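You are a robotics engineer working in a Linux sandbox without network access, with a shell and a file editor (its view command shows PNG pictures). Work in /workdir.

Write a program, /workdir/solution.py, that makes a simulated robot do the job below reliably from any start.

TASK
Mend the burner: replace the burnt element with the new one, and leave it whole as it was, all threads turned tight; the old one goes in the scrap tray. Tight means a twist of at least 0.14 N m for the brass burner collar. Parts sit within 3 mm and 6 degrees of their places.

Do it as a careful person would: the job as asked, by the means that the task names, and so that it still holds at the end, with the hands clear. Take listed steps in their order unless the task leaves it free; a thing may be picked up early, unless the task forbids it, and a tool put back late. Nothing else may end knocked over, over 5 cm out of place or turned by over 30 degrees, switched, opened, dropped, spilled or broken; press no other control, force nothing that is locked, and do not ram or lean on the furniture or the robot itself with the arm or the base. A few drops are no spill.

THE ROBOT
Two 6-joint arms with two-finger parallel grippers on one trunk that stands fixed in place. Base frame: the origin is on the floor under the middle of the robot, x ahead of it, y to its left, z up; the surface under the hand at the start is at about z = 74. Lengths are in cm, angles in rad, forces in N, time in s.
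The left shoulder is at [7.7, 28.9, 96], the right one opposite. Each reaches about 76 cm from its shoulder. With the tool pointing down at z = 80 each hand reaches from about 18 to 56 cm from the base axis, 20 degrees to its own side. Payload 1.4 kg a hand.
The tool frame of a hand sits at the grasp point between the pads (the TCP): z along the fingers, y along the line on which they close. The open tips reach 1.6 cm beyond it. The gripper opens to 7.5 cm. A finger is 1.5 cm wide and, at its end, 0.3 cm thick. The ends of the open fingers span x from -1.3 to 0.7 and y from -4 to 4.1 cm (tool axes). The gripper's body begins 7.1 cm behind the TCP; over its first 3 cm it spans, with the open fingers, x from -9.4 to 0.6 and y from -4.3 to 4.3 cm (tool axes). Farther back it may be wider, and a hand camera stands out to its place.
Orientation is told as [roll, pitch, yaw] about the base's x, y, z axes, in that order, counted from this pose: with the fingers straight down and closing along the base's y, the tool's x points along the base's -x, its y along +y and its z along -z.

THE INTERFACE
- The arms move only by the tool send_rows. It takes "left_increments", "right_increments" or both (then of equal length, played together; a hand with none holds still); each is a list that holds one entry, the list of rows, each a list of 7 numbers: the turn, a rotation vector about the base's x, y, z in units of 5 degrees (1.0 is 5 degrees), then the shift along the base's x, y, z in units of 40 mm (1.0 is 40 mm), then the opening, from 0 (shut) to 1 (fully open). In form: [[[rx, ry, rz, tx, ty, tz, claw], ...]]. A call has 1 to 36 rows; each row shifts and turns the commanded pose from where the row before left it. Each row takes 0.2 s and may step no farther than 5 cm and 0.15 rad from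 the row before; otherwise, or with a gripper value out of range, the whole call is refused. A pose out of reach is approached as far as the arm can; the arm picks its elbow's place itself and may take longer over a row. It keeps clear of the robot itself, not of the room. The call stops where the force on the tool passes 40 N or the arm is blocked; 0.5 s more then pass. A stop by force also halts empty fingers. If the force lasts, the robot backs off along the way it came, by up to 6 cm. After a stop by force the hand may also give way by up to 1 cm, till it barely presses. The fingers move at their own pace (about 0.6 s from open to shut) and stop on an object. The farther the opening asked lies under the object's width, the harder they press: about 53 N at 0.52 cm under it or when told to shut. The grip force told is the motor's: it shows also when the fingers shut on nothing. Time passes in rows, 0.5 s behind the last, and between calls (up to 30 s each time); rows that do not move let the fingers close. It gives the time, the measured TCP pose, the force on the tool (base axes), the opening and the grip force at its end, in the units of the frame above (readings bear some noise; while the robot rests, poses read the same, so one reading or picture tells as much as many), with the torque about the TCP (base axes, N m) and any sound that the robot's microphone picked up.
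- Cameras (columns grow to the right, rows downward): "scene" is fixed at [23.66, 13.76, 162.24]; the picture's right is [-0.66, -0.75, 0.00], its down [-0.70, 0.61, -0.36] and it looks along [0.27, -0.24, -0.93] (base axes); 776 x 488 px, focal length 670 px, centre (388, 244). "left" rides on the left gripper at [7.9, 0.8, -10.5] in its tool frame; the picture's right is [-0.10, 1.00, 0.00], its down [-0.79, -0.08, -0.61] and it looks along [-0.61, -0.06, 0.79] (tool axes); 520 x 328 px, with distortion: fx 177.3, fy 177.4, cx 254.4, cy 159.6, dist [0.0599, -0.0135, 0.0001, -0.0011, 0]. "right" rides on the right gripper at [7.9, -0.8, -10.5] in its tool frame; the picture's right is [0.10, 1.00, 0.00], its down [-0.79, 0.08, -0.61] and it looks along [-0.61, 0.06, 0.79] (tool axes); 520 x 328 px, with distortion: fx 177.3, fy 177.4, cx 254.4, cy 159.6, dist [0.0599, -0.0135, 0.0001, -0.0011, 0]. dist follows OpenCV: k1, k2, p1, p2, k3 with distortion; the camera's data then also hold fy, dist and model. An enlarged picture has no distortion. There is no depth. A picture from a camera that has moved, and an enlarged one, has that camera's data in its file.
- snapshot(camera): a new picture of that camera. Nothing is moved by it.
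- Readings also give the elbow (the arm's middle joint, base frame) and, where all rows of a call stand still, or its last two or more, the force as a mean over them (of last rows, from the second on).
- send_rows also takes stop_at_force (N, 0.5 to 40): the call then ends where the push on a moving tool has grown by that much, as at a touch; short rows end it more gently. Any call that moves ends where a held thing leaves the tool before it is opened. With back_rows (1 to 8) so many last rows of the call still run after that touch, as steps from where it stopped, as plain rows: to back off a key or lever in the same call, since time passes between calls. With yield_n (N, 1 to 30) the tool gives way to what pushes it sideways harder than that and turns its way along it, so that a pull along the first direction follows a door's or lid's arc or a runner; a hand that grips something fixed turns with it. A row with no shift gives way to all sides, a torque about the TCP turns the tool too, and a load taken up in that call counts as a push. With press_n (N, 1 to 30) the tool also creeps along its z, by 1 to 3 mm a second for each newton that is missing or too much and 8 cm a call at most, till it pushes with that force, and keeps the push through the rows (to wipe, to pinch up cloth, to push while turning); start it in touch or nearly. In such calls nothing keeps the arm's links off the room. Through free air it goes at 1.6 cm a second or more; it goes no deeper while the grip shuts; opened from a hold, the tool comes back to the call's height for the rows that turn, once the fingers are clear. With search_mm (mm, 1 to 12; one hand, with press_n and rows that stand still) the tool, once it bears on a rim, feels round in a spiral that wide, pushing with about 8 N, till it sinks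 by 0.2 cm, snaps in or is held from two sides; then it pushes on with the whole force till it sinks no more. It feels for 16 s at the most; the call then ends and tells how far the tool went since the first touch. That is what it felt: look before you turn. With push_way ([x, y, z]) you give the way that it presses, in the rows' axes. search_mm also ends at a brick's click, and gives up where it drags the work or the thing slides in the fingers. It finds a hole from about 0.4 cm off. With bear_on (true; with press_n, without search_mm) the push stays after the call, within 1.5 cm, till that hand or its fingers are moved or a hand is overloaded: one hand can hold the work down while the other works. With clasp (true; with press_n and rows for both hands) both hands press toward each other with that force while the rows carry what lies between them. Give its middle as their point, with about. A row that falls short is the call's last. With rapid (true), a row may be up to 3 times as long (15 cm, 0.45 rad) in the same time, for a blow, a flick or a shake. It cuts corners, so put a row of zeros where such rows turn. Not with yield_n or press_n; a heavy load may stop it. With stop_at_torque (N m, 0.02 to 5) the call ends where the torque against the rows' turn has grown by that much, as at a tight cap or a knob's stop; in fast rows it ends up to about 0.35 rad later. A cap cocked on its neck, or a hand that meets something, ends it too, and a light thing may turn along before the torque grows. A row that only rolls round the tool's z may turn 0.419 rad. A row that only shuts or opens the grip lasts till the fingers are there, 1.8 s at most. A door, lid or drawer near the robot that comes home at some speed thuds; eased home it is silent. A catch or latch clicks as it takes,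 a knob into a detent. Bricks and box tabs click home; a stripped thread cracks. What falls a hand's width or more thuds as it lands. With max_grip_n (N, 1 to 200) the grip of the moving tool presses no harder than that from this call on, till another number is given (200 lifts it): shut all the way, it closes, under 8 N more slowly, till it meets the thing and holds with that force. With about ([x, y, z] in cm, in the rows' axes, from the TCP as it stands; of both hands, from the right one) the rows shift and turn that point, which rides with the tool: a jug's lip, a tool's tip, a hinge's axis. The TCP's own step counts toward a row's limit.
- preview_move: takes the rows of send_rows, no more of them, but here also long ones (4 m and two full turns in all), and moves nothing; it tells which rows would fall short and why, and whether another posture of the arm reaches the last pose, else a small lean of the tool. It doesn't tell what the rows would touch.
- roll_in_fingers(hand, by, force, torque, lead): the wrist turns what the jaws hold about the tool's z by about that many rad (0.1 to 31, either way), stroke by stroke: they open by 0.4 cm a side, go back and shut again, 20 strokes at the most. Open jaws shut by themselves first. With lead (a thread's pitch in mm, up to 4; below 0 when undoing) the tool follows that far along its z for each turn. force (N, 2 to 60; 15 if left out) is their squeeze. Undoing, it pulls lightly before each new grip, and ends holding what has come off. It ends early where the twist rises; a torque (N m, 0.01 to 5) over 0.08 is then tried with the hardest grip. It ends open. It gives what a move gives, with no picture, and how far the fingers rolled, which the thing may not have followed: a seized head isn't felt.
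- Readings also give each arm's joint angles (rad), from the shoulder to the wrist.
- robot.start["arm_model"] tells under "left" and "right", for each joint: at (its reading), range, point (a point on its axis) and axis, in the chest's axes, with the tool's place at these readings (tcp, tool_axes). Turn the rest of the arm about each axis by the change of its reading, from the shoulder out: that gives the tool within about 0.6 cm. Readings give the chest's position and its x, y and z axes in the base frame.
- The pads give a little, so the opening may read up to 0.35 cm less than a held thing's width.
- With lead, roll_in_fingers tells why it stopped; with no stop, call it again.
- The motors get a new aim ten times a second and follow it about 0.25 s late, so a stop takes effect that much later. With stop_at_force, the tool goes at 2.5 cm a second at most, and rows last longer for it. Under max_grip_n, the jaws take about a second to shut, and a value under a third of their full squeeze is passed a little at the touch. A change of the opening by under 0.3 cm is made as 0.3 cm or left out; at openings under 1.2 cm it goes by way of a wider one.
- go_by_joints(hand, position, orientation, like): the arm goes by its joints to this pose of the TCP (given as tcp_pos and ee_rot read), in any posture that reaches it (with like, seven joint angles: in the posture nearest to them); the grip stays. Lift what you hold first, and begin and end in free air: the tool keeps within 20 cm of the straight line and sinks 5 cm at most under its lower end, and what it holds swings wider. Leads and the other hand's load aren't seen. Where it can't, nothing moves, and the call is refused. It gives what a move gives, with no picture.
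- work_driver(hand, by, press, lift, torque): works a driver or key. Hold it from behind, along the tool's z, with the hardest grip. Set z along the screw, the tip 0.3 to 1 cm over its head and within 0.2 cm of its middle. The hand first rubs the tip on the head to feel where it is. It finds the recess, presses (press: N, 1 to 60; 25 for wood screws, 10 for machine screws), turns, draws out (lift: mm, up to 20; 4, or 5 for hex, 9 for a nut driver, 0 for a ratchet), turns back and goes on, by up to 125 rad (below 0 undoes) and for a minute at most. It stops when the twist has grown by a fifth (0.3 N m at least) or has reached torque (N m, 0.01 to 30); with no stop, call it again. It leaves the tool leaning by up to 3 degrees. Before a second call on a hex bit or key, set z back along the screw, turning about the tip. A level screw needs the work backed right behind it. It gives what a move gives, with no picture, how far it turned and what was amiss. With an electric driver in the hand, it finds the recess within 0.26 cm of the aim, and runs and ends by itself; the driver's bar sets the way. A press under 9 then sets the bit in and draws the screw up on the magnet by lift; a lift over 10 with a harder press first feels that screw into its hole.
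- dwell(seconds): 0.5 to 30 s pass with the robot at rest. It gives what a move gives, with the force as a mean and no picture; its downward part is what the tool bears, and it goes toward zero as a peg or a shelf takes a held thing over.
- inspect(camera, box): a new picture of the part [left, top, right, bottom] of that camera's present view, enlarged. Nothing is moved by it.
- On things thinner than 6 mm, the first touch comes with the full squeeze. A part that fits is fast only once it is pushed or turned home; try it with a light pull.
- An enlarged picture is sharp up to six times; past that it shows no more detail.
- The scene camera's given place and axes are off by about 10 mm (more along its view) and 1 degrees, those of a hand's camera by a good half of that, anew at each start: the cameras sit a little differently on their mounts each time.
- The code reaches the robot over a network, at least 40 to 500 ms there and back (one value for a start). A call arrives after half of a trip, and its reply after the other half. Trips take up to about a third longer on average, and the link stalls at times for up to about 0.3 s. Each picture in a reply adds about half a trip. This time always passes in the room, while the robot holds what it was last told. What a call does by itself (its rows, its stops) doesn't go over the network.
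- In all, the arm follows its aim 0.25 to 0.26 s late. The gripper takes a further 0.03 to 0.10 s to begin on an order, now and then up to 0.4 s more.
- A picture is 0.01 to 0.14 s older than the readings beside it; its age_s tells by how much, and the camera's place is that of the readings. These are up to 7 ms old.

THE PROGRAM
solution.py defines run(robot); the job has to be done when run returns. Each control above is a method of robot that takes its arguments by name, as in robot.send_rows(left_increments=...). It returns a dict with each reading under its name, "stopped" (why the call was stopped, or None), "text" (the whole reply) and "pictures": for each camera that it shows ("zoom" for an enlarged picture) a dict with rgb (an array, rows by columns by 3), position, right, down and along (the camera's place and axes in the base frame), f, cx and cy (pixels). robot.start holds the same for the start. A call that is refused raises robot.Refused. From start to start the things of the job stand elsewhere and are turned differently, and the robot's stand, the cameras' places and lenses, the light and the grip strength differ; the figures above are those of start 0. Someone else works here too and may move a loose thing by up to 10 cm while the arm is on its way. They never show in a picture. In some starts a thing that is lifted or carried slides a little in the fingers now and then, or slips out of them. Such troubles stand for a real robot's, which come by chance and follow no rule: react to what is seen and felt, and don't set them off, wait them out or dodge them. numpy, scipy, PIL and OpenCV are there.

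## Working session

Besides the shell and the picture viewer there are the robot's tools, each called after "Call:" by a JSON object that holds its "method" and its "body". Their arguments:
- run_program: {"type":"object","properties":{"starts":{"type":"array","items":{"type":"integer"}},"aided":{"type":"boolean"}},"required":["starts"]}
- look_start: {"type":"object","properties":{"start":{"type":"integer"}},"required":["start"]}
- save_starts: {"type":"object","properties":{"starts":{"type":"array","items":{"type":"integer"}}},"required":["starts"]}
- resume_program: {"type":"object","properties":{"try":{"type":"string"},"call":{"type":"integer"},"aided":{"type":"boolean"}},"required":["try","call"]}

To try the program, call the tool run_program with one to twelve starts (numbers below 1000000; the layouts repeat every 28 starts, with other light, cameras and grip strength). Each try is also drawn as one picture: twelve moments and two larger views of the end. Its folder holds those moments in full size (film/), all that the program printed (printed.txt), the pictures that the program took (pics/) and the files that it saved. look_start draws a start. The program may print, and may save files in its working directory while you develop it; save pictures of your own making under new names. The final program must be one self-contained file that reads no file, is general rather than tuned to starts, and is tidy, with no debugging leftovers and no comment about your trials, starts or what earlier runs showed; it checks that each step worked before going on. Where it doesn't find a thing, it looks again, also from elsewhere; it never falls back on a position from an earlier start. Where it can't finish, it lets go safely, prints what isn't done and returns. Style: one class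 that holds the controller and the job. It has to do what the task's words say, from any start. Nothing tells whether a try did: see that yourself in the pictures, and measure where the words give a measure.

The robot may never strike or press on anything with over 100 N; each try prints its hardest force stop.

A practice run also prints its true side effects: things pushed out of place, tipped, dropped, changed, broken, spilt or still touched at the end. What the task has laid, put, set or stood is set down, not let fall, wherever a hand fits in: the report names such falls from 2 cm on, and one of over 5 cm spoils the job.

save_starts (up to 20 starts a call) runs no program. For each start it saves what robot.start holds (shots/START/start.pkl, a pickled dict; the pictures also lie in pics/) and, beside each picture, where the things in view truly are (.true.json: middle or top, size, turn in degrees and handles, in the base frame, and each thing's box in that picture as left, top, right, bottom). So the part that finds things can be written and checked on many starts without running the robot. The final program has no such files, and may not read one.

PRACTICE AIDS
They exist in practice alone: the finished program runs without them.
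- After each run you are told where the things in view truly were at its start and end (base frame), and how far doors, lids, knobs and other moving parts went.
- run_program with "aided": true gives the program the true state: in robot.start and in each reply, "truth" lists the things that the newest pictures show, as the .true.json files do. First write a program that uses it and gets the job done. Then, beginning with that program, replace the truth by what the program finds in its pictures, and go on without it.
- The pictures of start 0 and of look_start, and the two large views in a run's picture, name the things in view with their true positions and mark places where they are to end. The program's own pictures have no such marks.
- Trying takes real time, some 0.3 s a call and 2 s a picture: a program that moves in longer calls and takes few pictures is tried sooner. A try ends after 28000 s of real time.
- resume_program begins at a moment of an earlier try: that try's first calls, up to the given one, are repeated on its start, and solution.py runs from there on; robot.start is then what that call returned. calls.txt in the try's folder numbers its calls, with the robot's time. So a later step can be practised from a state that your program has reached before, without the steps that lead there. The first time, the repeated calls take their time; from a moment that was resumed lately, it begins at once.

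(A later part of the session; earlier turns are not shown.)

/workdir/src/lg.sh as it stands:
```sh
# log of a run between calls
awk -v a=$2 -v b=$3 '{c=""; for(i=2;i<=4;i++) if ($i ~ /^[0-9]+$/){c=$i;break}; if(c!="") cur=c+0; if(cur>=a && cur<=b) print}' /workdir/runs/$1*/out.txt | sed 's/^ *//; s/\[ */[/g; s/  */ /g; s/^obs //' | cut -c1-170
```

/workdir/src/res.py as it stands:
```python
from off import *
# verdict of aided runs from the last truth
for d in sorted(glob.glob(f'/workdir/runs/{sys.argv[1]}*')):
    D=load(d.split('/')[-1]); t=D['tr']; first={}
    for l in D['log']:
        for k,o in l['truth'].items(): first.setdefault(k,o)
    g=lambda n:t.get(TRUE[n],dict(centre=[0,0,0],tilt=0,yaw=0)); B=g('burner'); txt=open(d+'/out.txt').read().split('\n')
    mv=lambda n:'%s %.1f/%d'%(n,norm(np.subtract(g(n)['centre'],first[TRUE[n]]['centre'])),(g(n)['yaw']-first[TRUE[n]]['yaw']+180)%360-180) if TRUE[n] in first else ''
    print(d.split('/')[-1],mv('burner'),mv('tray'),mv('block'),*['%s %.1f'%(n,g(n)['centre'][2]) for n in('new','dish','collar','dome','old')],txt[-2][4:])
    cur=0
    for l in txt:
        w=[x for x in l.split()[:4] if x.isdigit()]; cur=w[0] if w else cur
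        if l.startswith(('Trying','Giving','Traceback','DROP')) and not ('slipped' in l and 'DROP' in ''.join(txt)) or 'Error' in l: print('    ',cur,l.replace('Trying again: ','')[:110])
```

Call:
{"method": "run_program", "body": {"starts": [81,84,85,86,87,88,89,90,101,102,103,104], "aided": true}}

```text
start 81: the program ran to its end; ended at 765 s after 420 calls; force stops 0; side effects: none; picture: runs/042_start81/film.png
truly, at the start (base frame, cm): incense burner middle [45.5, -10.2, 77.1], turned -53.0 degrees; new element middle [37.7, -49.1, 75.2], turned -48.0 degrees; pierced copper dome middle [45.5, -10.2, 86.5], turned -53.0 degrees; brass burner collar middle [45.5, -10.2, 81.7], turned -53.0 degrees; scrap tray top [47.3, 8.0, 74.4], turned -90.0 degrees; scrap tray middle [47.3, 8.0, 75.1], turned -90.0 degrees; spares block middle [47.3, -36.5, 74.8], turned -90.0 degrees; pink mailer right inner wall middle [43.1, 35.1, 74.1], turned to 0.0 degrees (shut 90.0, open 0.0); kohl pencil box middle [55.3, 27.5, 74.8], turned -93.0 degrees; pink mailer right wall top middle [43.1, 38.5, 74.1], turned to 0.0 degrees (shut 90.0, open 0.0); pink mailer right front ear middle [34.4, 43.0, 74.1], turned to -0.0 degrees (shut 90.0, open 0.0)
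truly, at the end (base frame, cm): incense burner middle [45.4, -10.5, 77.1], turned -56.0 degrees; new element middle [45.4, -10.5, 80.4], turned -56.0 degrees; pierced copper dome middle [45.5, -10.6, 86.5], turned -56.0 degrees; brass burner collar middle [45.4, -10.5, 81.7], turned -146.0 degrees; burnt element middle [47.9, 8.4, 75.6], turned -75.0 degrees; scrap tray top [47.3, 8.0, 74.4], turned -90.0 degrees; pink mailer right front ear middle [34.4, 43.0, 74.1], turned to -0.0 degrees (shut 90.0, open 0.0); pink mailer right inner wall middle [43.1, 35.1, 74.1], turned to 0.0 degrees (shut 90.0, open 0.0); pink mailer right wall top middle [43.1, 38.5, 74.1], turned to 0.0 degrees (shut 90.0, open 0.0); pink mailer right outer wall middle [43.1, 42.0, 74.1], turned to -0.0 degrees (shut 90.0, open 0.0); spares block middle [47.3, -36.5, 74.8], turned -90.0 degrees; pink mailer front wall middle [34.3, 55.0, 74.1], turned to 0.0 degrees (shut 90.0, open 0.0); pink mailer right back ear middle [51.8, 43.0, 74.1], turned to 0.0 degrees (shut 90.0, open 0.0); kohl pencil box middle [55.3, 27.5, 74.8], turned -93.0 degrees; pink mailer middle [43.1, 55.0, 74.1], turned -90.0 degrees; pink mailer back wall middle [51.9, 55.0, 74.1], turned to -0.0 degrees (shut 90.0, open 0.0)
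truly, parts that move: pink mailer right inner wall turns from 90 (shut) to 0 (open) degrees: 0 at the start, 0 to 0 on the way, 0 at the end; pink mailer right wall top turns from 90 (shut) to 0 (open) degrees: 0 at the start, 0 to 0 on the way, 0 at the end; pink mailer right front ear turns from 90 (shut) to 0 (open) degrees: -0 at the start, -0 to -0 on the way, -0 at the end; pink mailer right outer wall turns from 90 (shut) to 0 (open) degrees: -0 at the start, -0 to -0 on the way, -0 at the end; pink mailer front wall turns from 90 (shut) to 0 (open) degrees: 0 at the start, 0 to 0 on the way, 0 at the end; pink mailer right back ear turns from 90 (shut) to 0 (open) degrees: 0 at the start, 0 to 0 on the way, 0 at the end; pink mailer back wall turns from 90 (shut) to 0 (open) degrees: -0 at the start, -0 to -0 on the way, -0 at the end; pink mailer right lid wing turns from 90 (shut) to 0 (open) degrees: 0 at the start, 0 to 0 on the way, 0 at the end

start 84: the program ran to its end; ended at 768 s after 426 calls; force stops 0; side effects: none; picture: runs/042_start84/film.png
truly, at the start (base frame, cm): incense burner middle [49.1, -8.4, 77.1], turned -122.0 degrees; new element middle [40.7, -18.6, 75.2], turned 61.0 degrees; pierced copper dome middle [49.1, -8.4, 86.5], turned -122.0 degrees; brass burner collar middle [49.1, -8.4, 81.7], turned -122.0 degrees; scrap tray top [60.3, 7.6, 74.4], turned -135.0 degrees; spares block middle [28.8, -23.9, 74.8], turned -135.0 degrees; scrap tray middle [60.3, 7.6, 75.1], turned -135.0 degrees; white stone bangle middle [13.4, -47.0, 74.6], turned 45.0 degrees; velvet roll middle [19.6, -53.1, 78.6], turned 45.0 degrees; leaflet middle [68.6, -19.6, 87.3], turned -126.0 degrees
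truly, at the end (base frame, cm): incense burner middle [49.1, -8.5, 77.1], turned -122.0 degrees; new element middle [49.0, -8.5, 80.4], turned 59.0 degrees; pierced copper dome middle [49.2, -8.4, 86.5], turned -121.0 degrees; brass burner collar middle [49.1, -8.5, 81.7], turned 154.0 degrees; burnt element middle [60.4, 6.6, 75.6], turned -149.0 degrees; scrap tray top [60.3, 7.6, 74.4], turned -135.0 degrees; spares block middle [28.8, -23.9, 74.8], turned -135.0 degrees; velvet roll middle [19.6, -53.1, 78.6], turned 45.0 degrees; white stone bangle middle [13.4, -47.0, 74.6], turned 45.0 degrees; glass bangle pack middle [53.0, -58.7, 80.5], turned 145.0 degrees; brass knob middle [13.4, -59.3, 75.3], turned 45.0 degrees; glass bangle pack middle [49.5, -66.5, 78.2], turned 95.0 degrees; glass bangle pack middle [42.4, -70.7, 79.5], turned 45.0 degrees
truly, parts that move: pink mailer right inner wall turns from 90 (shut) to 0 (open) degrees: 0 at the start, 0 to 0 on the way, 0 at the end; pink mailer right wall top turns from 90 (shut) to 0 (open) degrees: 0 at the start, 0 to 0 on the way, 0 at the end; pink mailer right outer wall turns from 90 (shut) to 0 (open) degrees: -0 at the start, -0 to -0 on the way, -0 at the end; pink mailer right back ear turns from 90 (shut) to 0 (open) degrees: 0 at the start, 0 to 0 on the way, 0 at the end; pink mailer right front ear turns from 90 (shut) to 0 (open) degrees: -0 at the start, -0 to -0 on the way, -0 at the end; pink mailer right lid wing turns from 90 (shut) to 0 (open) degrees: 0 at the start, 0 to 0 on the way, 0 at the end

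start 85: the program ran to its end; ended at 875 s after 409 calls; force stops 0; side effects: none; picture: runs/042_start85/film.png
truly, at the start (base frame, cm): incense burner middle [47.4, -7.9, 77.1], turned -116.0 degrees; new element middle [50.8, -38.4, 75.2], turned -29.0 degrees; pierced copper dome middle [47.4, -7.9, 86.5], turned -116.0 degrees; brass burner collar middle [47.4, -7.9, 81.7], turned -116.0 degrees; scrap tray top [37.3, 8.0, 74.4], turned -90.0 degrees; scrap tray middle [37.3, 8.0, 75.1], turned -90.0 degrees; spares block middle [37.3, -36.5, 74.8], turned -90.0 degrees; kohl pencil box middle [45.3, 27.5, 74.8], turned -93.0 degrees; pink mailer right inner wall middle [33.1, 35.1, 74.1], turned to 0.0 degrees (shut 90.0, open 0.0); pink mailer right wall top middle [33.1, 38.5, 74.1], turned to 0.0 degrees (shut 90.0, open 0.0); nose pin box middle [52.5, 30.0, 74.9], turned -86.0 degrees; pink mailer right outer wall middle [33.1, 42.0, 74.1], turned to -0.0 degrees (shut 90.0, open 0.0); pink mailer right front ear middle [24.4, 43.0, 74.1], turned to -0.0 degrees (shut 90.0, open 0.0); leaflet middle [68.3, -11.8, 87.3], turned -92.0 degrees
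truly, at the end (base frame, cm): incense burner middle [47.5, -7.9, 77.1], turned -117.0 degrees; new element middle [47.4, -8.0, 80.4], turned 63.0 degrees; pierced copper dome middle [47.5, -7.9, 86.5], turned -116.0 degrees; brass burner collar middle [47.5, -7.9, 81.7], turned 152.0 degrees; burnt element middle [38.1, 8.7, 75.6], turned -106.0 degrees; scrap tray top [37.3, 8.0, 74.4], turned -90.0 degrees; spares block middle [37.3, -36.5, 74.8], turned -90.0 degrees; pink mailer right inner wall middle [33.1, 35.1, 74.1], turned to 0.0 degrees (shut 90.0, open 0.0); pink mailer right wall top middle [33.1, 38.5, 74.1], turned to 0.0 degrees (shut 90.0, open 0.0); pink mailer right outer wall middle [33.1, 42.0, 74.1], turned to -0.0 degrees (shut 90.0, open 0.0); pink mailer right front ear middle [24.4, 43.0, 74.1], turned to -0.0 degrees (shut 90.0, open 0.0); pink mailer right back ear middle [41.8, 43.0, 74.1], turned to 0.0 degrees (shut 90.0, open 0.0); kohl pencil box middle [45.3, 27.5, 74.8], turned -93.0 degrees; nose pin box middle [52.5, 30.0, 74.9], turned -86.0 degrees; pink mailer middle [33.1, 55.0, 74.1], turned -90.0 degrees; pink mailer right lid wing middle [50.6, 44.0, 74.1], turned to 0.0 degrees (shut 90.0, open 0.0)
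truly, parts that move: pink mailer right inner wall turns from 90 (shut) to 0 (open) degrees: 0 at the start, 0 to 0 on the way, 0 at the end; pink mailer right wall top turns from 90 (shut) to 0 (open) degrees: 0 at the start, 0 to 0 on the way, 0 at the end; pink mailer right outer wall turns from 90 (shut) to 0 (open) degrees: -0 at the start, -0 to -0 on the way, -0 at the end; pink mailer right front ear turns from 90 (shut) to 0 (open) degrees: -0 at the start, -0 to -0 on the way, -0 at the end; pink mailer right back ear turns from 90 (shut) to 0 (open) degrees: 0 at the start, 0 to 0 on the way, 0 at the end; pink mailer right lid wing turns from 90 (shut) to 0 (open) degrees: 0 at the start, 0 to 0 on the way, 0 at the end; pink mailer front wall turns from 90 (shut) to 0 (open) degrees: 0 at the start, 0 to 0 on the way, 0 at the end

start 86: the program ran to its end; ended at 512 s after 286 calls; force stops 0; side effects: none; picture: runs/042_start86/film.png
truly, at the start (base frame, cm): incense burner middle [42.6, -12.0, 77.1], turned -83.0 degrees; new element middle [54.0, -21.4, 75.2], turned -139.0 degrees; pierced copper dome middle [42.6, -12.0, 86.5], turned -83.0 degrees; brass burner collar middle [42.6, -12.0, 81.7], turned -83.0 degrees; scrap tray top [42.3, 13.0, 74.4], turned -90.0 degrees; spares block middle [42.3, -31.5, 74.8], turned -90.0 degrees; scrap tray middle [42.3, 13.0, 75.1], turned -90.0 degrees; kohl pencil box middle [50.3, 32.5, 74.8], turned -93.0 degrees; pink mailer right inner wall middle [38.1, 40.1, 74.1], turned to 0.0 degrees (shut 90.0, open 0.0); red stone bangle middle [30.3, -58.7, 74.6], turned 90.0 degrees; gold stone bangle middle [39.0, -58.7, 74.8], turned 90.0 degrees; pink mailer right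 wall top middle [38.1, 43.5, 74.1], turned to 0.0 degrees (shut 90.0, open 0.0)
truly, at the end (base frame, cm): incense burner middle [42.6, -12.1, 77.1], turned -82.0 degrees; new element middle [54.7, -3.2, 75.8], turned 178.0 degrees; clay guard ring middle [28.8, 5.9, 74.9], turned -45.0 degrees; steel incense dish middle [28.8, 5.9, 76.2], turned -45.0 degrees; pierced copper dome middle [36.1, -0.7, 76.9], turned -62.0 degrees; brass burner collar middle [30.1, -8.2, 76.5], turned -159.0 degrees; burnt element middle [43.0, 13.4, 75.6], turned -75.0 degrees; scrap tray top [42.3, 13.0, 74.4], turned -90.0 degrees; pink mailer right inner wall middle [38.1, 40.1, 74.1], turned to 0.0 degrees (shut 90.0, open 0.0); spares block middle [42.3, -31.5, 74.8], turned -90.0 degrees; pink mailer right wall top middle [38.1, 43.5, 74.1], turned to 0.0 degrees (shut 90.0, open 0.0); pink mailer right front ear middle [29.4, 48.0, 74.1], turned to -0.0 degrees (shut 90.0, open 0.0); pink mailer right outer wall middle [38.1, 47.0, 74.1], turned to -0.0 degrees (shut 90.0, open 0.0); kohl pencil box middle [50.3, 32.5, 74.8], turned -93.0 degrees; pink mailer right back ear middle [46.8, 48.0, 74.1], turned to 0.0 degrees (shut 90.0, open 0.0); scrap tray middle [42.3, 13.0, 75.1], turned -90.0 degrees
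truly, parts that move: pink mailer right inner wall turns from 90 (shut) to 0 (open) degrees: 0 at the start, 0 to 0 on the way, 0 at the end; pink mailer right wall top turns from 90 (shut) to 0 (open) degrees: 0 at the start, 0 to 0 on the way, 0 at the end; pink mailer right front ear turns from 90 (shut) to 0 (open) degrees: -0 at the start, -0 to -0 on the way, -0 at the end; pink mailer right outer wall turns from 90 (shut) to 0 (open) degrees: -0 at the start, -0 to -0 on the way, -0 at the end; pink mailer right back ear turns from 90 (shut) to 0 (open) degrees: 0 at the start, 0 to 0 on the way, 0 at the end; pink mailer front wall turns from 90 (shut) to 0 (open) degrees: 0 at the start, 0 to 0 on the way, 0 at the end; pink mailer right lid wing turns from 90 (shut) to 0 (open) degrees: 0 at the start, 0 to 0 on the way, 0 at the end

start 87: the program ran to its end; ended at 712 s after 429 calls; force stops 0; side effects: none; picture: runs/042_start87/film.png
truly, at the start (base frame, cm): incense burner middle [41.1, -12.5, 77.1], turned -110.0 degrees; new element middle [31.1, -42.3, 75.2], turned -107.0 degrees; pierced copper dome middle [41.1, -12.5, 86.5], turned -110.0 degrees; brass burner collar middle [41.1, -12.5, 81.7], turned -110.0 degrees; scrap tray top [37.3, 8.0, 74.4], turned -90.0 degrees; scrap tray middle [37.3, 8.0, 75.1], turned -90.0 degrees; spares block middle [37.3, -36.5, 74.8], turned -90.0 degrees; leaflet middle [60.7, -27.6, 87.3], turned -88.0 degrees; kohl pencil box middle [45.3, 27.5, 74.8], turned -93.0 degrees; pink mailer right inner wall middle [33.1, 35.1, 74.1], turned to 0.0 degrees (shut 90.0, open 0.0); pink mailer right wall top middle [33.1, 38.5, 74.1], turned to 0.0 degrees (shut 90.0, open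 0.0); nose pin box middle [52.5, 30.0, 74.9], turned -86.0 degrees; pink mailer right outer wall middle [33.1, 42.0, 74.1], turned to -0.0 degrees (shut 90.0, open 0.0); pink mailer right front ear middle [24.4, 43.0, 74.1], turned to -0.0 degrees (shut 90.0, open 0.0)
truly, at the end (base frame, cm): incense burner middle [41.1, -12.5, 77.1], turned -110.0 degrees; new element middle [41.1, -12.5, 80.4], turned 70.0 degrees; pierced copper dome middle [41.0, -12.6, 86.5], turned -110.0 degrees; brass burner collar middle [41.1, -12.5, 81.7], turned 137.0 degrees; burnt element middle [38.0, 8.6, 75.6], turned -106.0 degrees; scrap tray top [37.3, 8.0, 74.4], turned -90.0 degrees; spares block middle [37.3, -36.5, 74.8], turned -90.0 degrees; pink mailer right inner wall middle [33.1, 35.1, 74.1], turned to 0.0 degrees (shut 90.0, open 0.0); pink mailer right wall top middle [33.1, 38.5, 74.1], turned to 0.0 degrees (shut 90.0, open 0.0); pink mailer right outer wall middle [33.1, 42.0, 74.1], turned to -0.0 degrees (shut 90.0, open 0.0); pink mailer right front ear middle [24.4, 43.0, 74.1], turned to -0.0 degrees (shut 90.0, open 0.0); pink mailer right back ear middle [41.8, 43.0, 74.1], turned to 0.0 degrees (shut 90.0, open 0.0); kohl pencil box middle [45.3, 27.5, 74.8], turned -93.0 degrees; nose pin box middle [52.5, 30.0, 74.9], turned -86.0 degrees; leaflet middle [60.7, -27.6, 87.3], turned -88.0 degrees; pink mailer middle [33.1, 55.0, 74.1], turned -90.0 degrees
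truly, parts that move: pink mailer right inner wall turns from 90 (shut) to 0 (open) degrees: 0 at the start, 0 to 0 on the way, 0 at the end; pink mailer right wall top turns from 90 (shut) to 0 (open) degrees: 0 at the start, 0 to 0 on the way, 0 at the end; pink mailer right outer wall turns from 90 (shut) to 0 (open) degrees: -0 at the start, -0 to -0 on the way, -0 at the end; pink mailer right front ear turns from 90 (shut) to 0 (open) degrees: -0 at the start, -0 to -0 on the way, -0 at the end; pink mailer right back ear turns from 90 (shut) to 0 (open) degrees: 0 at the start, 0 to 0 on the way, 0 at the end; pink mailer right lid wing turns from 90 (shut) to 0 (open) degrees: 0 at the start, 0 to 0 on the way, 0 at the end; pink mailer front wall turns from 90 (shut) to 0 (open) degrees: 0 at the start, 0 to 0 on the way, 0 at the end

start 88: the program ran to its end; ended at 837 s after 425 calls; force stops 0; side effects: none; picture: runs/042_start88/film.png
truly, at the start (base frame, cm): incense burner middle [44.6, -11.1, 77.1], turned -87.0 degrees; new element middle [59.0, -17.9, 75.2], turned 89.0 degrees; pierced copper dome middle [44.6, -11.1, 86.5], turned -87.0 degrees; brass burner collar middle [44.6, -11.1, 81.7], turned -87.0 degrees; scrap tray top [47.3, 8.0, 74.4], turned -90.0 degrees; scrap tray middle [47.3, 8.0, 75.1], turned -90.0 degrees; spares block middle [47.3, -36.5, 74.8], turned -90.0 degrees; pink mailer right inner wall middle [43.1, 35.1, 74.1], turned to 0.0 degrees (shut 90.0, open 0.0); kohl pencil box middle [55.3, 27.5, 74.8], turned -93.0 degrees; pink mailer right wall top middle [43.1, 38.5, 74.1], turned to 0.0 degrees (shut 90.0, open 0.0)
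truly, at the end (base frame, cm): incense burner middle [44.6, -11.0, 77.1], turned -88.0 degrees; pierced copper dome middle [44.7, -11.0, 86.5], turned -87.0 degrees; brass burner collar middle [44.6, -11.0, 81.7], turned 172.0 degrees; burnt element middle [47.9, 8.3, 75.6], turned -90.0 degrees; scrap tray top [47.3, 8.0, 74.4], turned -90.0 degrees; pink mailer right front ear middle [34.4, 43.0, 74.1], turned to -0.0 degrees (shut 90.0, open 0.0); pink mailer right inner wall middle [43.1, 35.1, 74.1], turned to 0.0 degrees (shut 90.0, open 0.0); pink mailer right wall top middle [43.1, 38.5, 74.1], turned to 0.0 degrees (shut 90.0, open 0.0); spares block middle [47.3, -36.5, 74.8], turned -90.0 degrees; pink mailer right outer wall middle [43.1, 42.0, 74.1], turned to -0.0 degrees (shut 90.0, open 0.0); pink mailer front wall middle [34.3, 55.0, 74.1], turned to 0.0 degrees (shut 90.0, open 0.0); pink mailer right back ear middle [51.7, 43.0, 74.1], turned to 0.0 degrees (shut 90.0, open 0.0); kohl pencil box middle [55.3, 27.5, 74.8], turned -93.0 degrees; pink mailer middle [43.1, 55.0, 74.1], turned -90.0 degrees; red stone bangle middle [35.3, -63.7, 74.6], turned 90.0 degrees; pink mailer back wall middle [51.9, 55.0, 74.1], turned to -0.0 degrees (shut 90.0, open 0.0)
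truly, parts that move: pink mailer right inner wall turns from 90 (shut) to 0 (open) degrees: 0 at the start, 0 to 0 on the way, 0 at the end; pink mailer right wall top turns from 90 (shut) to 0 (open) degrees: 0 at the start, 0 to 0 on the way, 0 at the end; pink mailer right front ear turns from 90 (shut) to 0 (open) degrees: -0 at the start, -0 to -0 on the way, -0 at the end; pink mailer right outer wall turns from 90 (shut) to 0 (open) degrees: -0 at the start, -0 to -0 on the way, -0 at the end; pink mailer front wall turns from 90 (shut) to 0 (open) degrees: 0 at the start, 0 to 0 on the way, 0 at the end; pink mailer right back ear turns from 90 (shut) to 0 (open) degrees: 0 at the start, 0 to 0 on the way, 0 at the end; pink mailer back wall turns from 90 (shut) to 0 (open) degrees: -0 at the start, -0 to -0 on the way, -0 at the end

start 89: the program ran to its end; ended at 747 s after 422 calls; force stops 0; side effects: none; picture: runs/042_start89/film.png
truly, at the start (base frame, cm): incense burner middle [38.5, -13.1, 77.1], turned -51.0 degrees; new element middle [41.0, -31.5, 75.2], turned -28.0 degrees; pierced copper dome middle [38.5, -13.1, 86.5], turned -51.0 degrees; brass burner collar middle [38.5, -13.1, 81.7], turned -51.0 degrees; scrap tray top [32.3, 8.0, 74.4], turned -90.0 degrees; scrap tray middle [32.3, 8.0, 75.1], turned -90.0 degrees; spares block middle [32.3, -36.5, 74.8], turned -90.0 degrees; leaflet middle [60.7, -11.9, 87.3], turned -90.0 degrees; kohl pencil box middle [40.3, 27.5, 74.8], turned -93.0 degrees; pink mailer right inner wall middle [28.1, 35.1, 74.1], turned to 0.0 degrees (shut 90.0, open 0.0); nose pin box middle [47.5, 30.0, 74.9], turned -86.0 degrees; pink mailer right wall top middle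 [28.1, 38.5, 74.1], turned to 0.0 degrees (shut 90.0, open 0.0); velvet roll middle [46.4, -63.7, 78.6], turned 90.0 degrees; gold stone bangle middle [29.0, -63.7, 74.8], turned 90.0 degrees; white stone bangle middle [37.7, -63.7, 74.6], turned 90.0 degrees
truly, at the end (base frame, cm): incense burner middle [38.5, -13.1, 77.1], turned -51.0 degrees; new element middle [38.5, -13.2, 80.4], turned 129.0 degrees; pierced copper dome middle [38.6, -13.1, 86.5], turned -51.0 degrees; brass burner collar middle [38.5, -13.1, 81.7], turned -146.0 degrees; burnt element middle [32.9, 8.5, 75.6], turned -30.0 degrees; scrap tray top [32.3, 8.0, 74.4], turned -90.0 degrees; spares block middle [32.3, -36.5, 74.8], turned -90.0 degrees; pink mailer right inner wall middle [28.1, 35.1, 74.1], turned to 0.0 degrees (shut 90.0, open 0.0); pink mailer right wall top middle [28.1, 38.5, 74.1], turned to 0.0 degrees (shut 90.0, open 0.0); kohl pencil box middle [40.3, 27.5, 74.8], turned -93.0 degrees; pink mailer right outer wall middle [28.1, 42.0, 74.1], turned to -0.0 degrees (shut 90.0, open 0.0); pink mailer right back ear middle [36.8, 43.0, 74.1], turned to 0.0 degrees (shut 90.0, open 0.0); nose pin box middle [47.5, 30.0, 74.9], turned -86.0 degrees; pink mailer right front ear middle [19.4, 43.0, 74.1], turned to -0.0 degrees (shut 90.0, open 0.0); pink mailer right lid wing middle [45.6, 44.0, 74.1], turned to 0.0 degrees (shut 90.0, open 0.0); pink mailer middle [28.1, 55.0, 74.1], turned -90.0 degrees
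truly, parts that move: pink mailer right inner wall turns from 90 (shut) to 0 (open) degrees: 0 at the start, 0 to 0 on the way, 0 at the end; pink mailer right wall top turns from 90 (shut) to 0 (open) degrees: 0 at the start, 0 to 0 on the way, 0 at the end; pink mailer right outer wall turns from 90 (shut) to 0 (open) degrees: -0 at the start, -0 to -0 on the way, -0 at the end; pink mailer right back ear turns from 90 (shut) to 0 (open) degrees: 0 at the start, 0 to 0 on the way, 0 at the end; pink mailer right front ear turns from 90 (shut) to 0 (open) degrees: -0 at the start, -0 to -0 on the way, -0 at the end; pink mailer right lid wing turns from 90 (shut) to 0 (open) degrees: 0 at the start, 0 to 0 on the way, 0 at the end; pink mailer back wall turns from 90 (shut) to 0 (open) degrees: -0 at the start, -0 to -0 on the way, -0 at the end

start 90: the program ran to its end; ended at 812 s after 428 calls; force stops 0; side effects: none; picture: runs/042_start90/film.png
truly, at the start (base frame, cm): incense burner middle [39.7, -9.8, 77.1], turned -57.0 degrees; new element middle [36.1, -47.5, 75.2], turned 24.0 degrees; pierced copper dome middle [39.7, -9.8, 86.5], turned -57.0 degrees; brass burner collar middle [39.7, -9.8, 81.7], turned -57.0 degrees; scrap tray top [42.3, 8.0, 74.4], turned -90.0 degrees; spares block middle [42.3, -36.5, 74.8], turned -90.0 degrees; scrap tray middle [42.3, 8.0, 75.1], turned -90.0 degrees; kohl pencil box middle [50.3, 27.5, 74.8], turned -93.0 degrees; pink mailer right inner wall middle [38.1, 35.1, 74.1], turned to 0.0 degrees (shut 90.0, open 0.0); leaflet middle [70.7, -14.6, 87.3], turned -108.0 degrees; pink mailer right wall top middle [38.1, 38.5, 74.1], turned to 0.0 degrees (shut 90.0, open 0.0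)
truly, at the end (base frame, cm): incense burner middle [39.7, -9.8, 77.1], turned -57.0 degrees; new element middle [39.7, -9.8, 80.4], turned 123.0 degrees; pierced copper dome middle [39.8, -9.8, 86.5], turned -57.0 degrees; brass burner collar middle [39.7, -9.8, 81.7], turned -165.0 degrees; burnt element middle [42.7, 8.3, 75.6], turned -44.0 degrees; scrap tray top [42.3, 8.0, 74.4], turned -90.0 degrees; pink mailer right inner wall middle [38.1, 35.1, 74.1], turned to 0.0 degrees (shut 90.0, open 0.0); pink mailer right wall top middle [38.1, 38.5, 74.1], turned to 0.0 degrees (shut 90.0, open 0.0); spares block middle [42.3, -36.5, 74.8], turned -90.0 degrees; pink mailer right front ear middle [29.4, 43.0, 74.1], turned to -0.0 degrees (shut 90.0, open 0.0); pink mailer right outer wall middle [38.1, 42.0, 74.1], turned to -0.0 degrees (shut 90.0, open 0.0); pink mailer right back ear middle [46.8, 43.0, 74.1], turned to 0.0 degrees (shut 90.0, open 0.0); kohl pencil box middle [50.3, 27.5, 74.8], turned -93.0 degrees; pink mailer front wall middle [29.3, 55.0, 74.1], turned to 0.0 degrees (shut 90.0, open 0.0); pink mailer middle [38.1, 55.0, 74.1], turned -90.0 degrees; nose pin box middle [57.5, 30.0, 74.9], turned -86.0 degrees
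truly, parts that move: pink mailer right inner wall turns from 90 (shut) to 0 (open) degrees: 0 at the start, 0 to 0 on the way, 0 at the end; pink mailer right wall top turns from 90 (shut) to 0 (open) degrees: 0 at the start, 0 to 0 on the way, 0 at the end; pink mailer right front ear turns from 90 (shut) to 0 (open) degrees: -0 at the start, -0 to -0 on the way, -0 at the end; pink mailer right outer wall turns from 90 (shut) to 0 (open) degrees: -0 at the start, -0 to -0 on the way, -0 at the end; pink mailer right back ear turns from 90 (shut) to 0 (open) degrees: 0 at the start, 0 to 0 on the way, 0 at the end; pink mailer front wall turns from 90 (shut) to 0 (open) degrees: 0 at the start, 0 to 0 on the way, 0 at the end; pink mailer right lid wing turns from 90 (shut) to 0 (open) degrees: 0 at the start, 0 to 0 on the way, 0 at the end

start 101: the program ran to its end; ended at 734 s after 441 calls; force stops 0; side effects: none; picture: runs/042_start101/film.png
truly, at the start (base frame, cm): incense burner middle [53.6, -20.0, 77.1], turned -149.0 degrees; new element middle [34.4, -40.2, 75.2], turned 25.0 degrees; pierced copper dome middle [53.6, -20.0, 86.5], turned -149.0 degrees; brass burner collar middle [53.6, -20.0, 81.7], turned -149.0 degrees; scrap tray top [47.3, 8.0, 74.4], turned -90.0 degrees; spares block middle [47.3, -36.5, 74.8], turned -90.0 degrees; scrap tray middle [47.3, 8.0, 75.1], turned -90.0 degrees; pink mailer right inner wall middle [43.1, 35.1, 74.1], turned to 0.0 degrees (shut 90.0, open 0.0); kohl pencil box middle [55.3, 27.5, 74.8], turned -93.0 degrees; pink mailer right wall top middle [43.1, 38.5, 74.1], turned to 0.0 degrees (shut 90.0, open 0.0)
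truly, at the end (base frame, cm): incense burner middle [53.6, -20.0, 77.1], turned -148.0 degrees; new element middle [53.7, -20.0, 80.4], turned 32.0 degrees; pierced copper dome middle [53.7, -20.1, 86.5], turned -148.0 degrees; brass burner collar middle [53.6, -20.0, 81.7], turned 110.0 degrees; burnt element middle [48.2, 8.7, 75.6], turned -120.0 degrees; scrap tray top [47.3, 8.0, 74.4], turned -90.0 degrees; pink mailer right front ear middle [34.4, 43.0, 74.1], turned to -0.0 degrees (shut 90.0, open 0.0); pink mailer right inner wall middle [43.1, 35.1, 74.1], turned to 0.0 degrees (shut 90.0, open 0.0); pink mailer right wall top middle [43.1, 38.5, 74.1], turned to 0.0 degrees (shut 90.0, open 0.0); pink mailer right outer wall middle [43.1, 42.0, 74.1], turned to -0.0 degrees (shut 90.0, open 0.0); spares block middle [47.3, -36.5, 74.8], turned -90.0 degrees; pink mailer front wall middle [34.3, 55.0, 74.1], turned to 0.0 degrees (shut 90.0, open 0.0); pink mailer right back ear middle [51.8, 43.0, 74.1], turned to 0.0 degrees (shut 90.0, open 0.0); kohl pencil box middle [55.3, 27.5, 74.8], turned -93.0 degrees; pink mailer middle [43.1, 55.0, 74.1], turned -90.0 degrees; pink mailer back wall middle [51.9, 55.0, 74.1], turned to -0.0 degrees (shut 90.0, open 0.0)
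truly, parts that move: pink mailer right inner wall turns from 90 (shut) to 0 (open) degrees: 0 at the start, 0 to 0 on the way, 0 at the end; pink mailer right wall top turns from 90 (shut) to 0 (open) degrees: 0 at the start, 0 to 0 on the way, 0 at the end; pink mailer right front ear turns from 90 (shut) to 0 (open) degrees: -0 at the start, -0 to -0 on the way, -0 at the end; pink mailer right outer wall turns from 90 (shut) to 0 (open) degrees: -0 at the start, -0 to -0 on the way, -0 at the end; pink mailer front wall turns from 90 (shut) to 0 (open) degrees: 0 at the start, 0 to 0 on the way, 0 at the end; pink mailer right back ear turns from 90 (shut) to 0 (open) degrees: 0 at the start, 0 to 0 on the way, 0 at the end; pink mailer back wall turns from 90 (shut) to 0 (open) degrees: -0 at the start, -0 to -0 on the way, -0 at the end

start 102: the program ran to its end; ended at 923 s after 431 calls; force stops 0; side effects: none; picture: runs/042_start102/film.png
truly, at the start (base frame, cm): incense burner middle [49.8, 7.8, 77.1], turned -84.0 degrees; new element middle [33.3, 4.6, 75.2], turned -74.0 degrees; pierced copper dome middle [49.8, 7.8, 86.5], turned -84.0 degrees; brass burner collar middle [49.8, 7.8, 81.7], turned -84.0 degrees; scrap tray top [47.3, 23.0, 74.4], turned -90.0 degrees; scrap tray middle [47.3, 23.0, 75.1], turned -90.0 degrees; spares block middle [47.3, -21.5, 74.8], turned -90.0 degrees
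truly, at the end (base frame, cm): incense burner middle [49.7, 7.6, 77.1], turned -82.0 degrees; new element middle [49.7, 7.6, 80.4], turned -83.0 degrees; pierced copper dome middle [49.8, 7.6, 86.5], turned -84.0 degrees; brass burner collar middle [49.7, 7.6, 81.7], turned -175.0 degrees; burnt element middle [47.7, 22.9, 75.6], turned -60.0 degrees; scrap tray top [47.3, 23.0, 74.4], turned -90.0 degrees; red stone bangle middle [35.3, -48.7, 74.6], turned 90.0 degrees; gold stone bangle middle [44.0, -48.7, 74.8], turned 90.0 degrees; spares block middle [47.3, -21.5, 74.8], turned -90.0 degrees; scrap tray middle [47.3, 23.0, 75.1], turned -90.0 degrees; pink mailer right inner wall middle [43.1, 50.1, 74.1], turned to 0.0 degrees (shut 90.0, open 0.0); pink mailer right wall top middle [43.1, 53.5, 74.1], turned to 0.0 degrees (shut 90.0, open 0.0); red stone bangle middle [35.3, -57.5, 74.6], turned 90.0 degrees; pink mailer right front ear middle [34.4, 58.0, 74.1], turned to -0.0 degrees (shut 90.0, open 0.0); white stone bangle middle [52.7, -48.7, 74.6], turned 90.0 degrees; kohl pencil box middle [55.3, 42.5, 74.8], turned -93.0 degrees
truly, parts that move: pink mailer right inner wall turns from 90 (shut) to 0 (open) degrees: 0 at the start, 0 to 0 on the way, 0 at the end; pink mailer right wall top turns from 90 (shut) to 0 (open) degrees: 0 at the start, 0 to 0 on the way, 0 at the end; pink mailer right front ear turns from 90 (shut) to 0 (open) degrees: -0 at the start, -0 to -0 on the way, -0 at the end; pink mailer right outer wall turns from 90 (shut) to 0 (open) degrees: -0 at the start, -0 to -0 on the way, -0 at the end; pink mailer right back ear turns from 90 (shut) to 0 (open) degrees: 0 at the start, 0 to 0 on the way, 0 at the end

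start 103: the program ran to its end; ended at 724 s after 413 calls; force stops 0; side effects: none; picture: runs/042_start103/film.png
truly, at the start (base frame, cm): incense burner middle [41.7, -20.4, 77.1], turned -109.0 degrees; new element middle [29.0, -46.5, 75.2], turned 115.0 degrees; pierced copper dome middle [41.7, -20.4, 86.5], turned -109.0 degrees; brass burner collar middle [41.7, -20.4, 81.7], turned -109.0 degrees; scrap tray top [37.3, 8.0, 74.4], turned -90.0 degrees; spares block middle [37.3, -36.5, 74.8], turned -90.0 degrees; scrap tray middle [37.3, 8.0, 75.1], turned -90.0 degrees; leaflet middle [62.3, -18.4, 87.3], turned -85.0 degrees; kohl pencil box middle [45.3, 27.5, 74.8], turned -93.0 degrees; red stone bangle middle [25.3, -63.7, 74.6], turned 90.0 degrees; gold stone bangle middle [34.0, -63.7, 74.8], turned 90.0 degrees; pink mailer right inner wall middle [33.1, 35.1, 74.1], turned to 0.0 degrees (shut 90.0, open 0.0)
truly, at the end (base frame, cm): incense burner middle [41.7, -20.4, 77.1], turned -109.0 degrees; new element middle [41.7, -20.5, 80.4], turned -109.0 degrees; pierced copper dome middle [41.8, -20.4, 86.5], turned -112.0 degrees; brass burner collar middle [41.7, -20.4, 81.7], turned 164.0 degrees; burnt element middle [37.9, 8.6, 75.6], turned -75.0 degrees; scrap tray top [37.3, 8.0, 74.4], turned -90.0 degrees; spares block middle [37.3, -36.5, 74.8], turned -90.0 degrees; pink mailer right inner wall middle [33.1, 35.1, 74.1], turned to 0.0 degrees (shut 90.0, open 0.0); pink mailer right wall top middle [33.1, 38.5, 74.1], turned to 0.0 degrees (shut 90.0, open 0.0); pink mailer right outer wall middle [33.1, 42.0, 74.1], turned to -0.0 degrees (shut 90.0, open 0.0); pink mailer right front ear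 middle [24.4, 43.0, 74.1], turned to -0.0 degrees (shut 90.0, open 0.0); pink mailer right back ear middle [41.7, 43.0, 74.1], turned to 0.0 degrees (shut 90.0, open 0.0); kohl pencil box middle [45.3, 27.5, 74.8], turned -93.0 degrees; nose pin box middle [52.5, 30.0, 74.9], turned -86.0 degrees; pink mailer middle [33.1, 55.0, 74.1], turned -90.0 degrees; pink mailer right lid wing middle [50.6, 44.0, 74.1], turned to 0.0 degrees (shut 90.0, open 0.0)
truly, parts that move: pink mailer right inner wall turns from 90 (shut) to 0 (open) degrees: 0 at the start, 0 to 0 on the way, 0 at the end; pink mailer right wall top turns from 90 (shut) to 0 (open) degrees: 0 at the start, 0 to 0 on the way, 0 at the end; pink mailer right outer wall turns from 90 (shut) to 0 (open) degrees: -0 at the start, -0 to -0 on the way, -0 at the end; pink mailer right front ear turns from 90 (shut) to 0 (open) degrees: -0 at the start, -0 to -0 on the way, -0 at the end; pink mailer right back ear turns from 90 (shut) to 0 (open) degrees: 0 at the start, 0 to 0 on the way, 0 at the end; pink mailer right lid wing turns from 90 (shut) to 0 (open) degrees: 0 at the start, 0 to 0 on the way, 0 at the end; pink mailer front wall turns from 90 (shut) to 0 (open) degrees: 0 at the start, 0 to 0 on the way, 0 at the end

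start 104: the program ran to its end; ended at 821 s after 470 calls; force stops 0; side effects: none; picture: runs/042_start104/film.png
truly, at the start (base frame, cm): incense burner middle [37.1, 10.4, 77.1], turned -66.0 degrees; new element middle [57.1, 17.9, 75.2], turned 33.0 degrees; pierced copper dome middle [37.1, 10.4, 86.5], turned -66.0 degrees; brass burner collar middle [37.1, 10.4, 81.7], turned -66.0 degrees; scrap tray top [44.3, 27.9, 74.4], turned -176.0 degrees; scrap tray middle [44.3, 27.9, 75.1], turned -176.0 degrees; leaflet middle [61.6, 43.2, 87.3], turned -47.0 degrees; kohl pencil box middle [16.1, 55.0, 74.8], turned -48.0 degrees; spares block middle [55.7, 4.1, 74.8], turned -45.0 degrees; nose pin box middle [19.4, 61.9, 74.9], turned -41.0 degrees
truly, at the end (base frame, cm): incense burner middle [37.1, 10.4, 77.1], turned -67.0 degrees; new element middle [37.1, 10.4, 80.4], turned 112.0 degrees; pierced copper dome middle [37.1, 10.4, 86.5], turned -65.0 degrees; brass burner collar middle [37.1, 10.4, 81.7], turned -161.0 degrees; burnt element middle [44.8, 28.1, 75.6], turned -40.0 degrees; scrap tray top [44.3, 27.9, 74.4], turned -176.0 degrees; scrap tray middle [44.3, 27.9, 75.1], turned -176.0 degrees; leaflet middle [61.6, 43.2, 87.3], turned -47.0 degrees; kohl pencil box middle [16.1, 55.0, 74.8], turned -48.0 degrees; nose pin box middle [19.4, 61.9, 74.9], turned -41.0 degrees
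```

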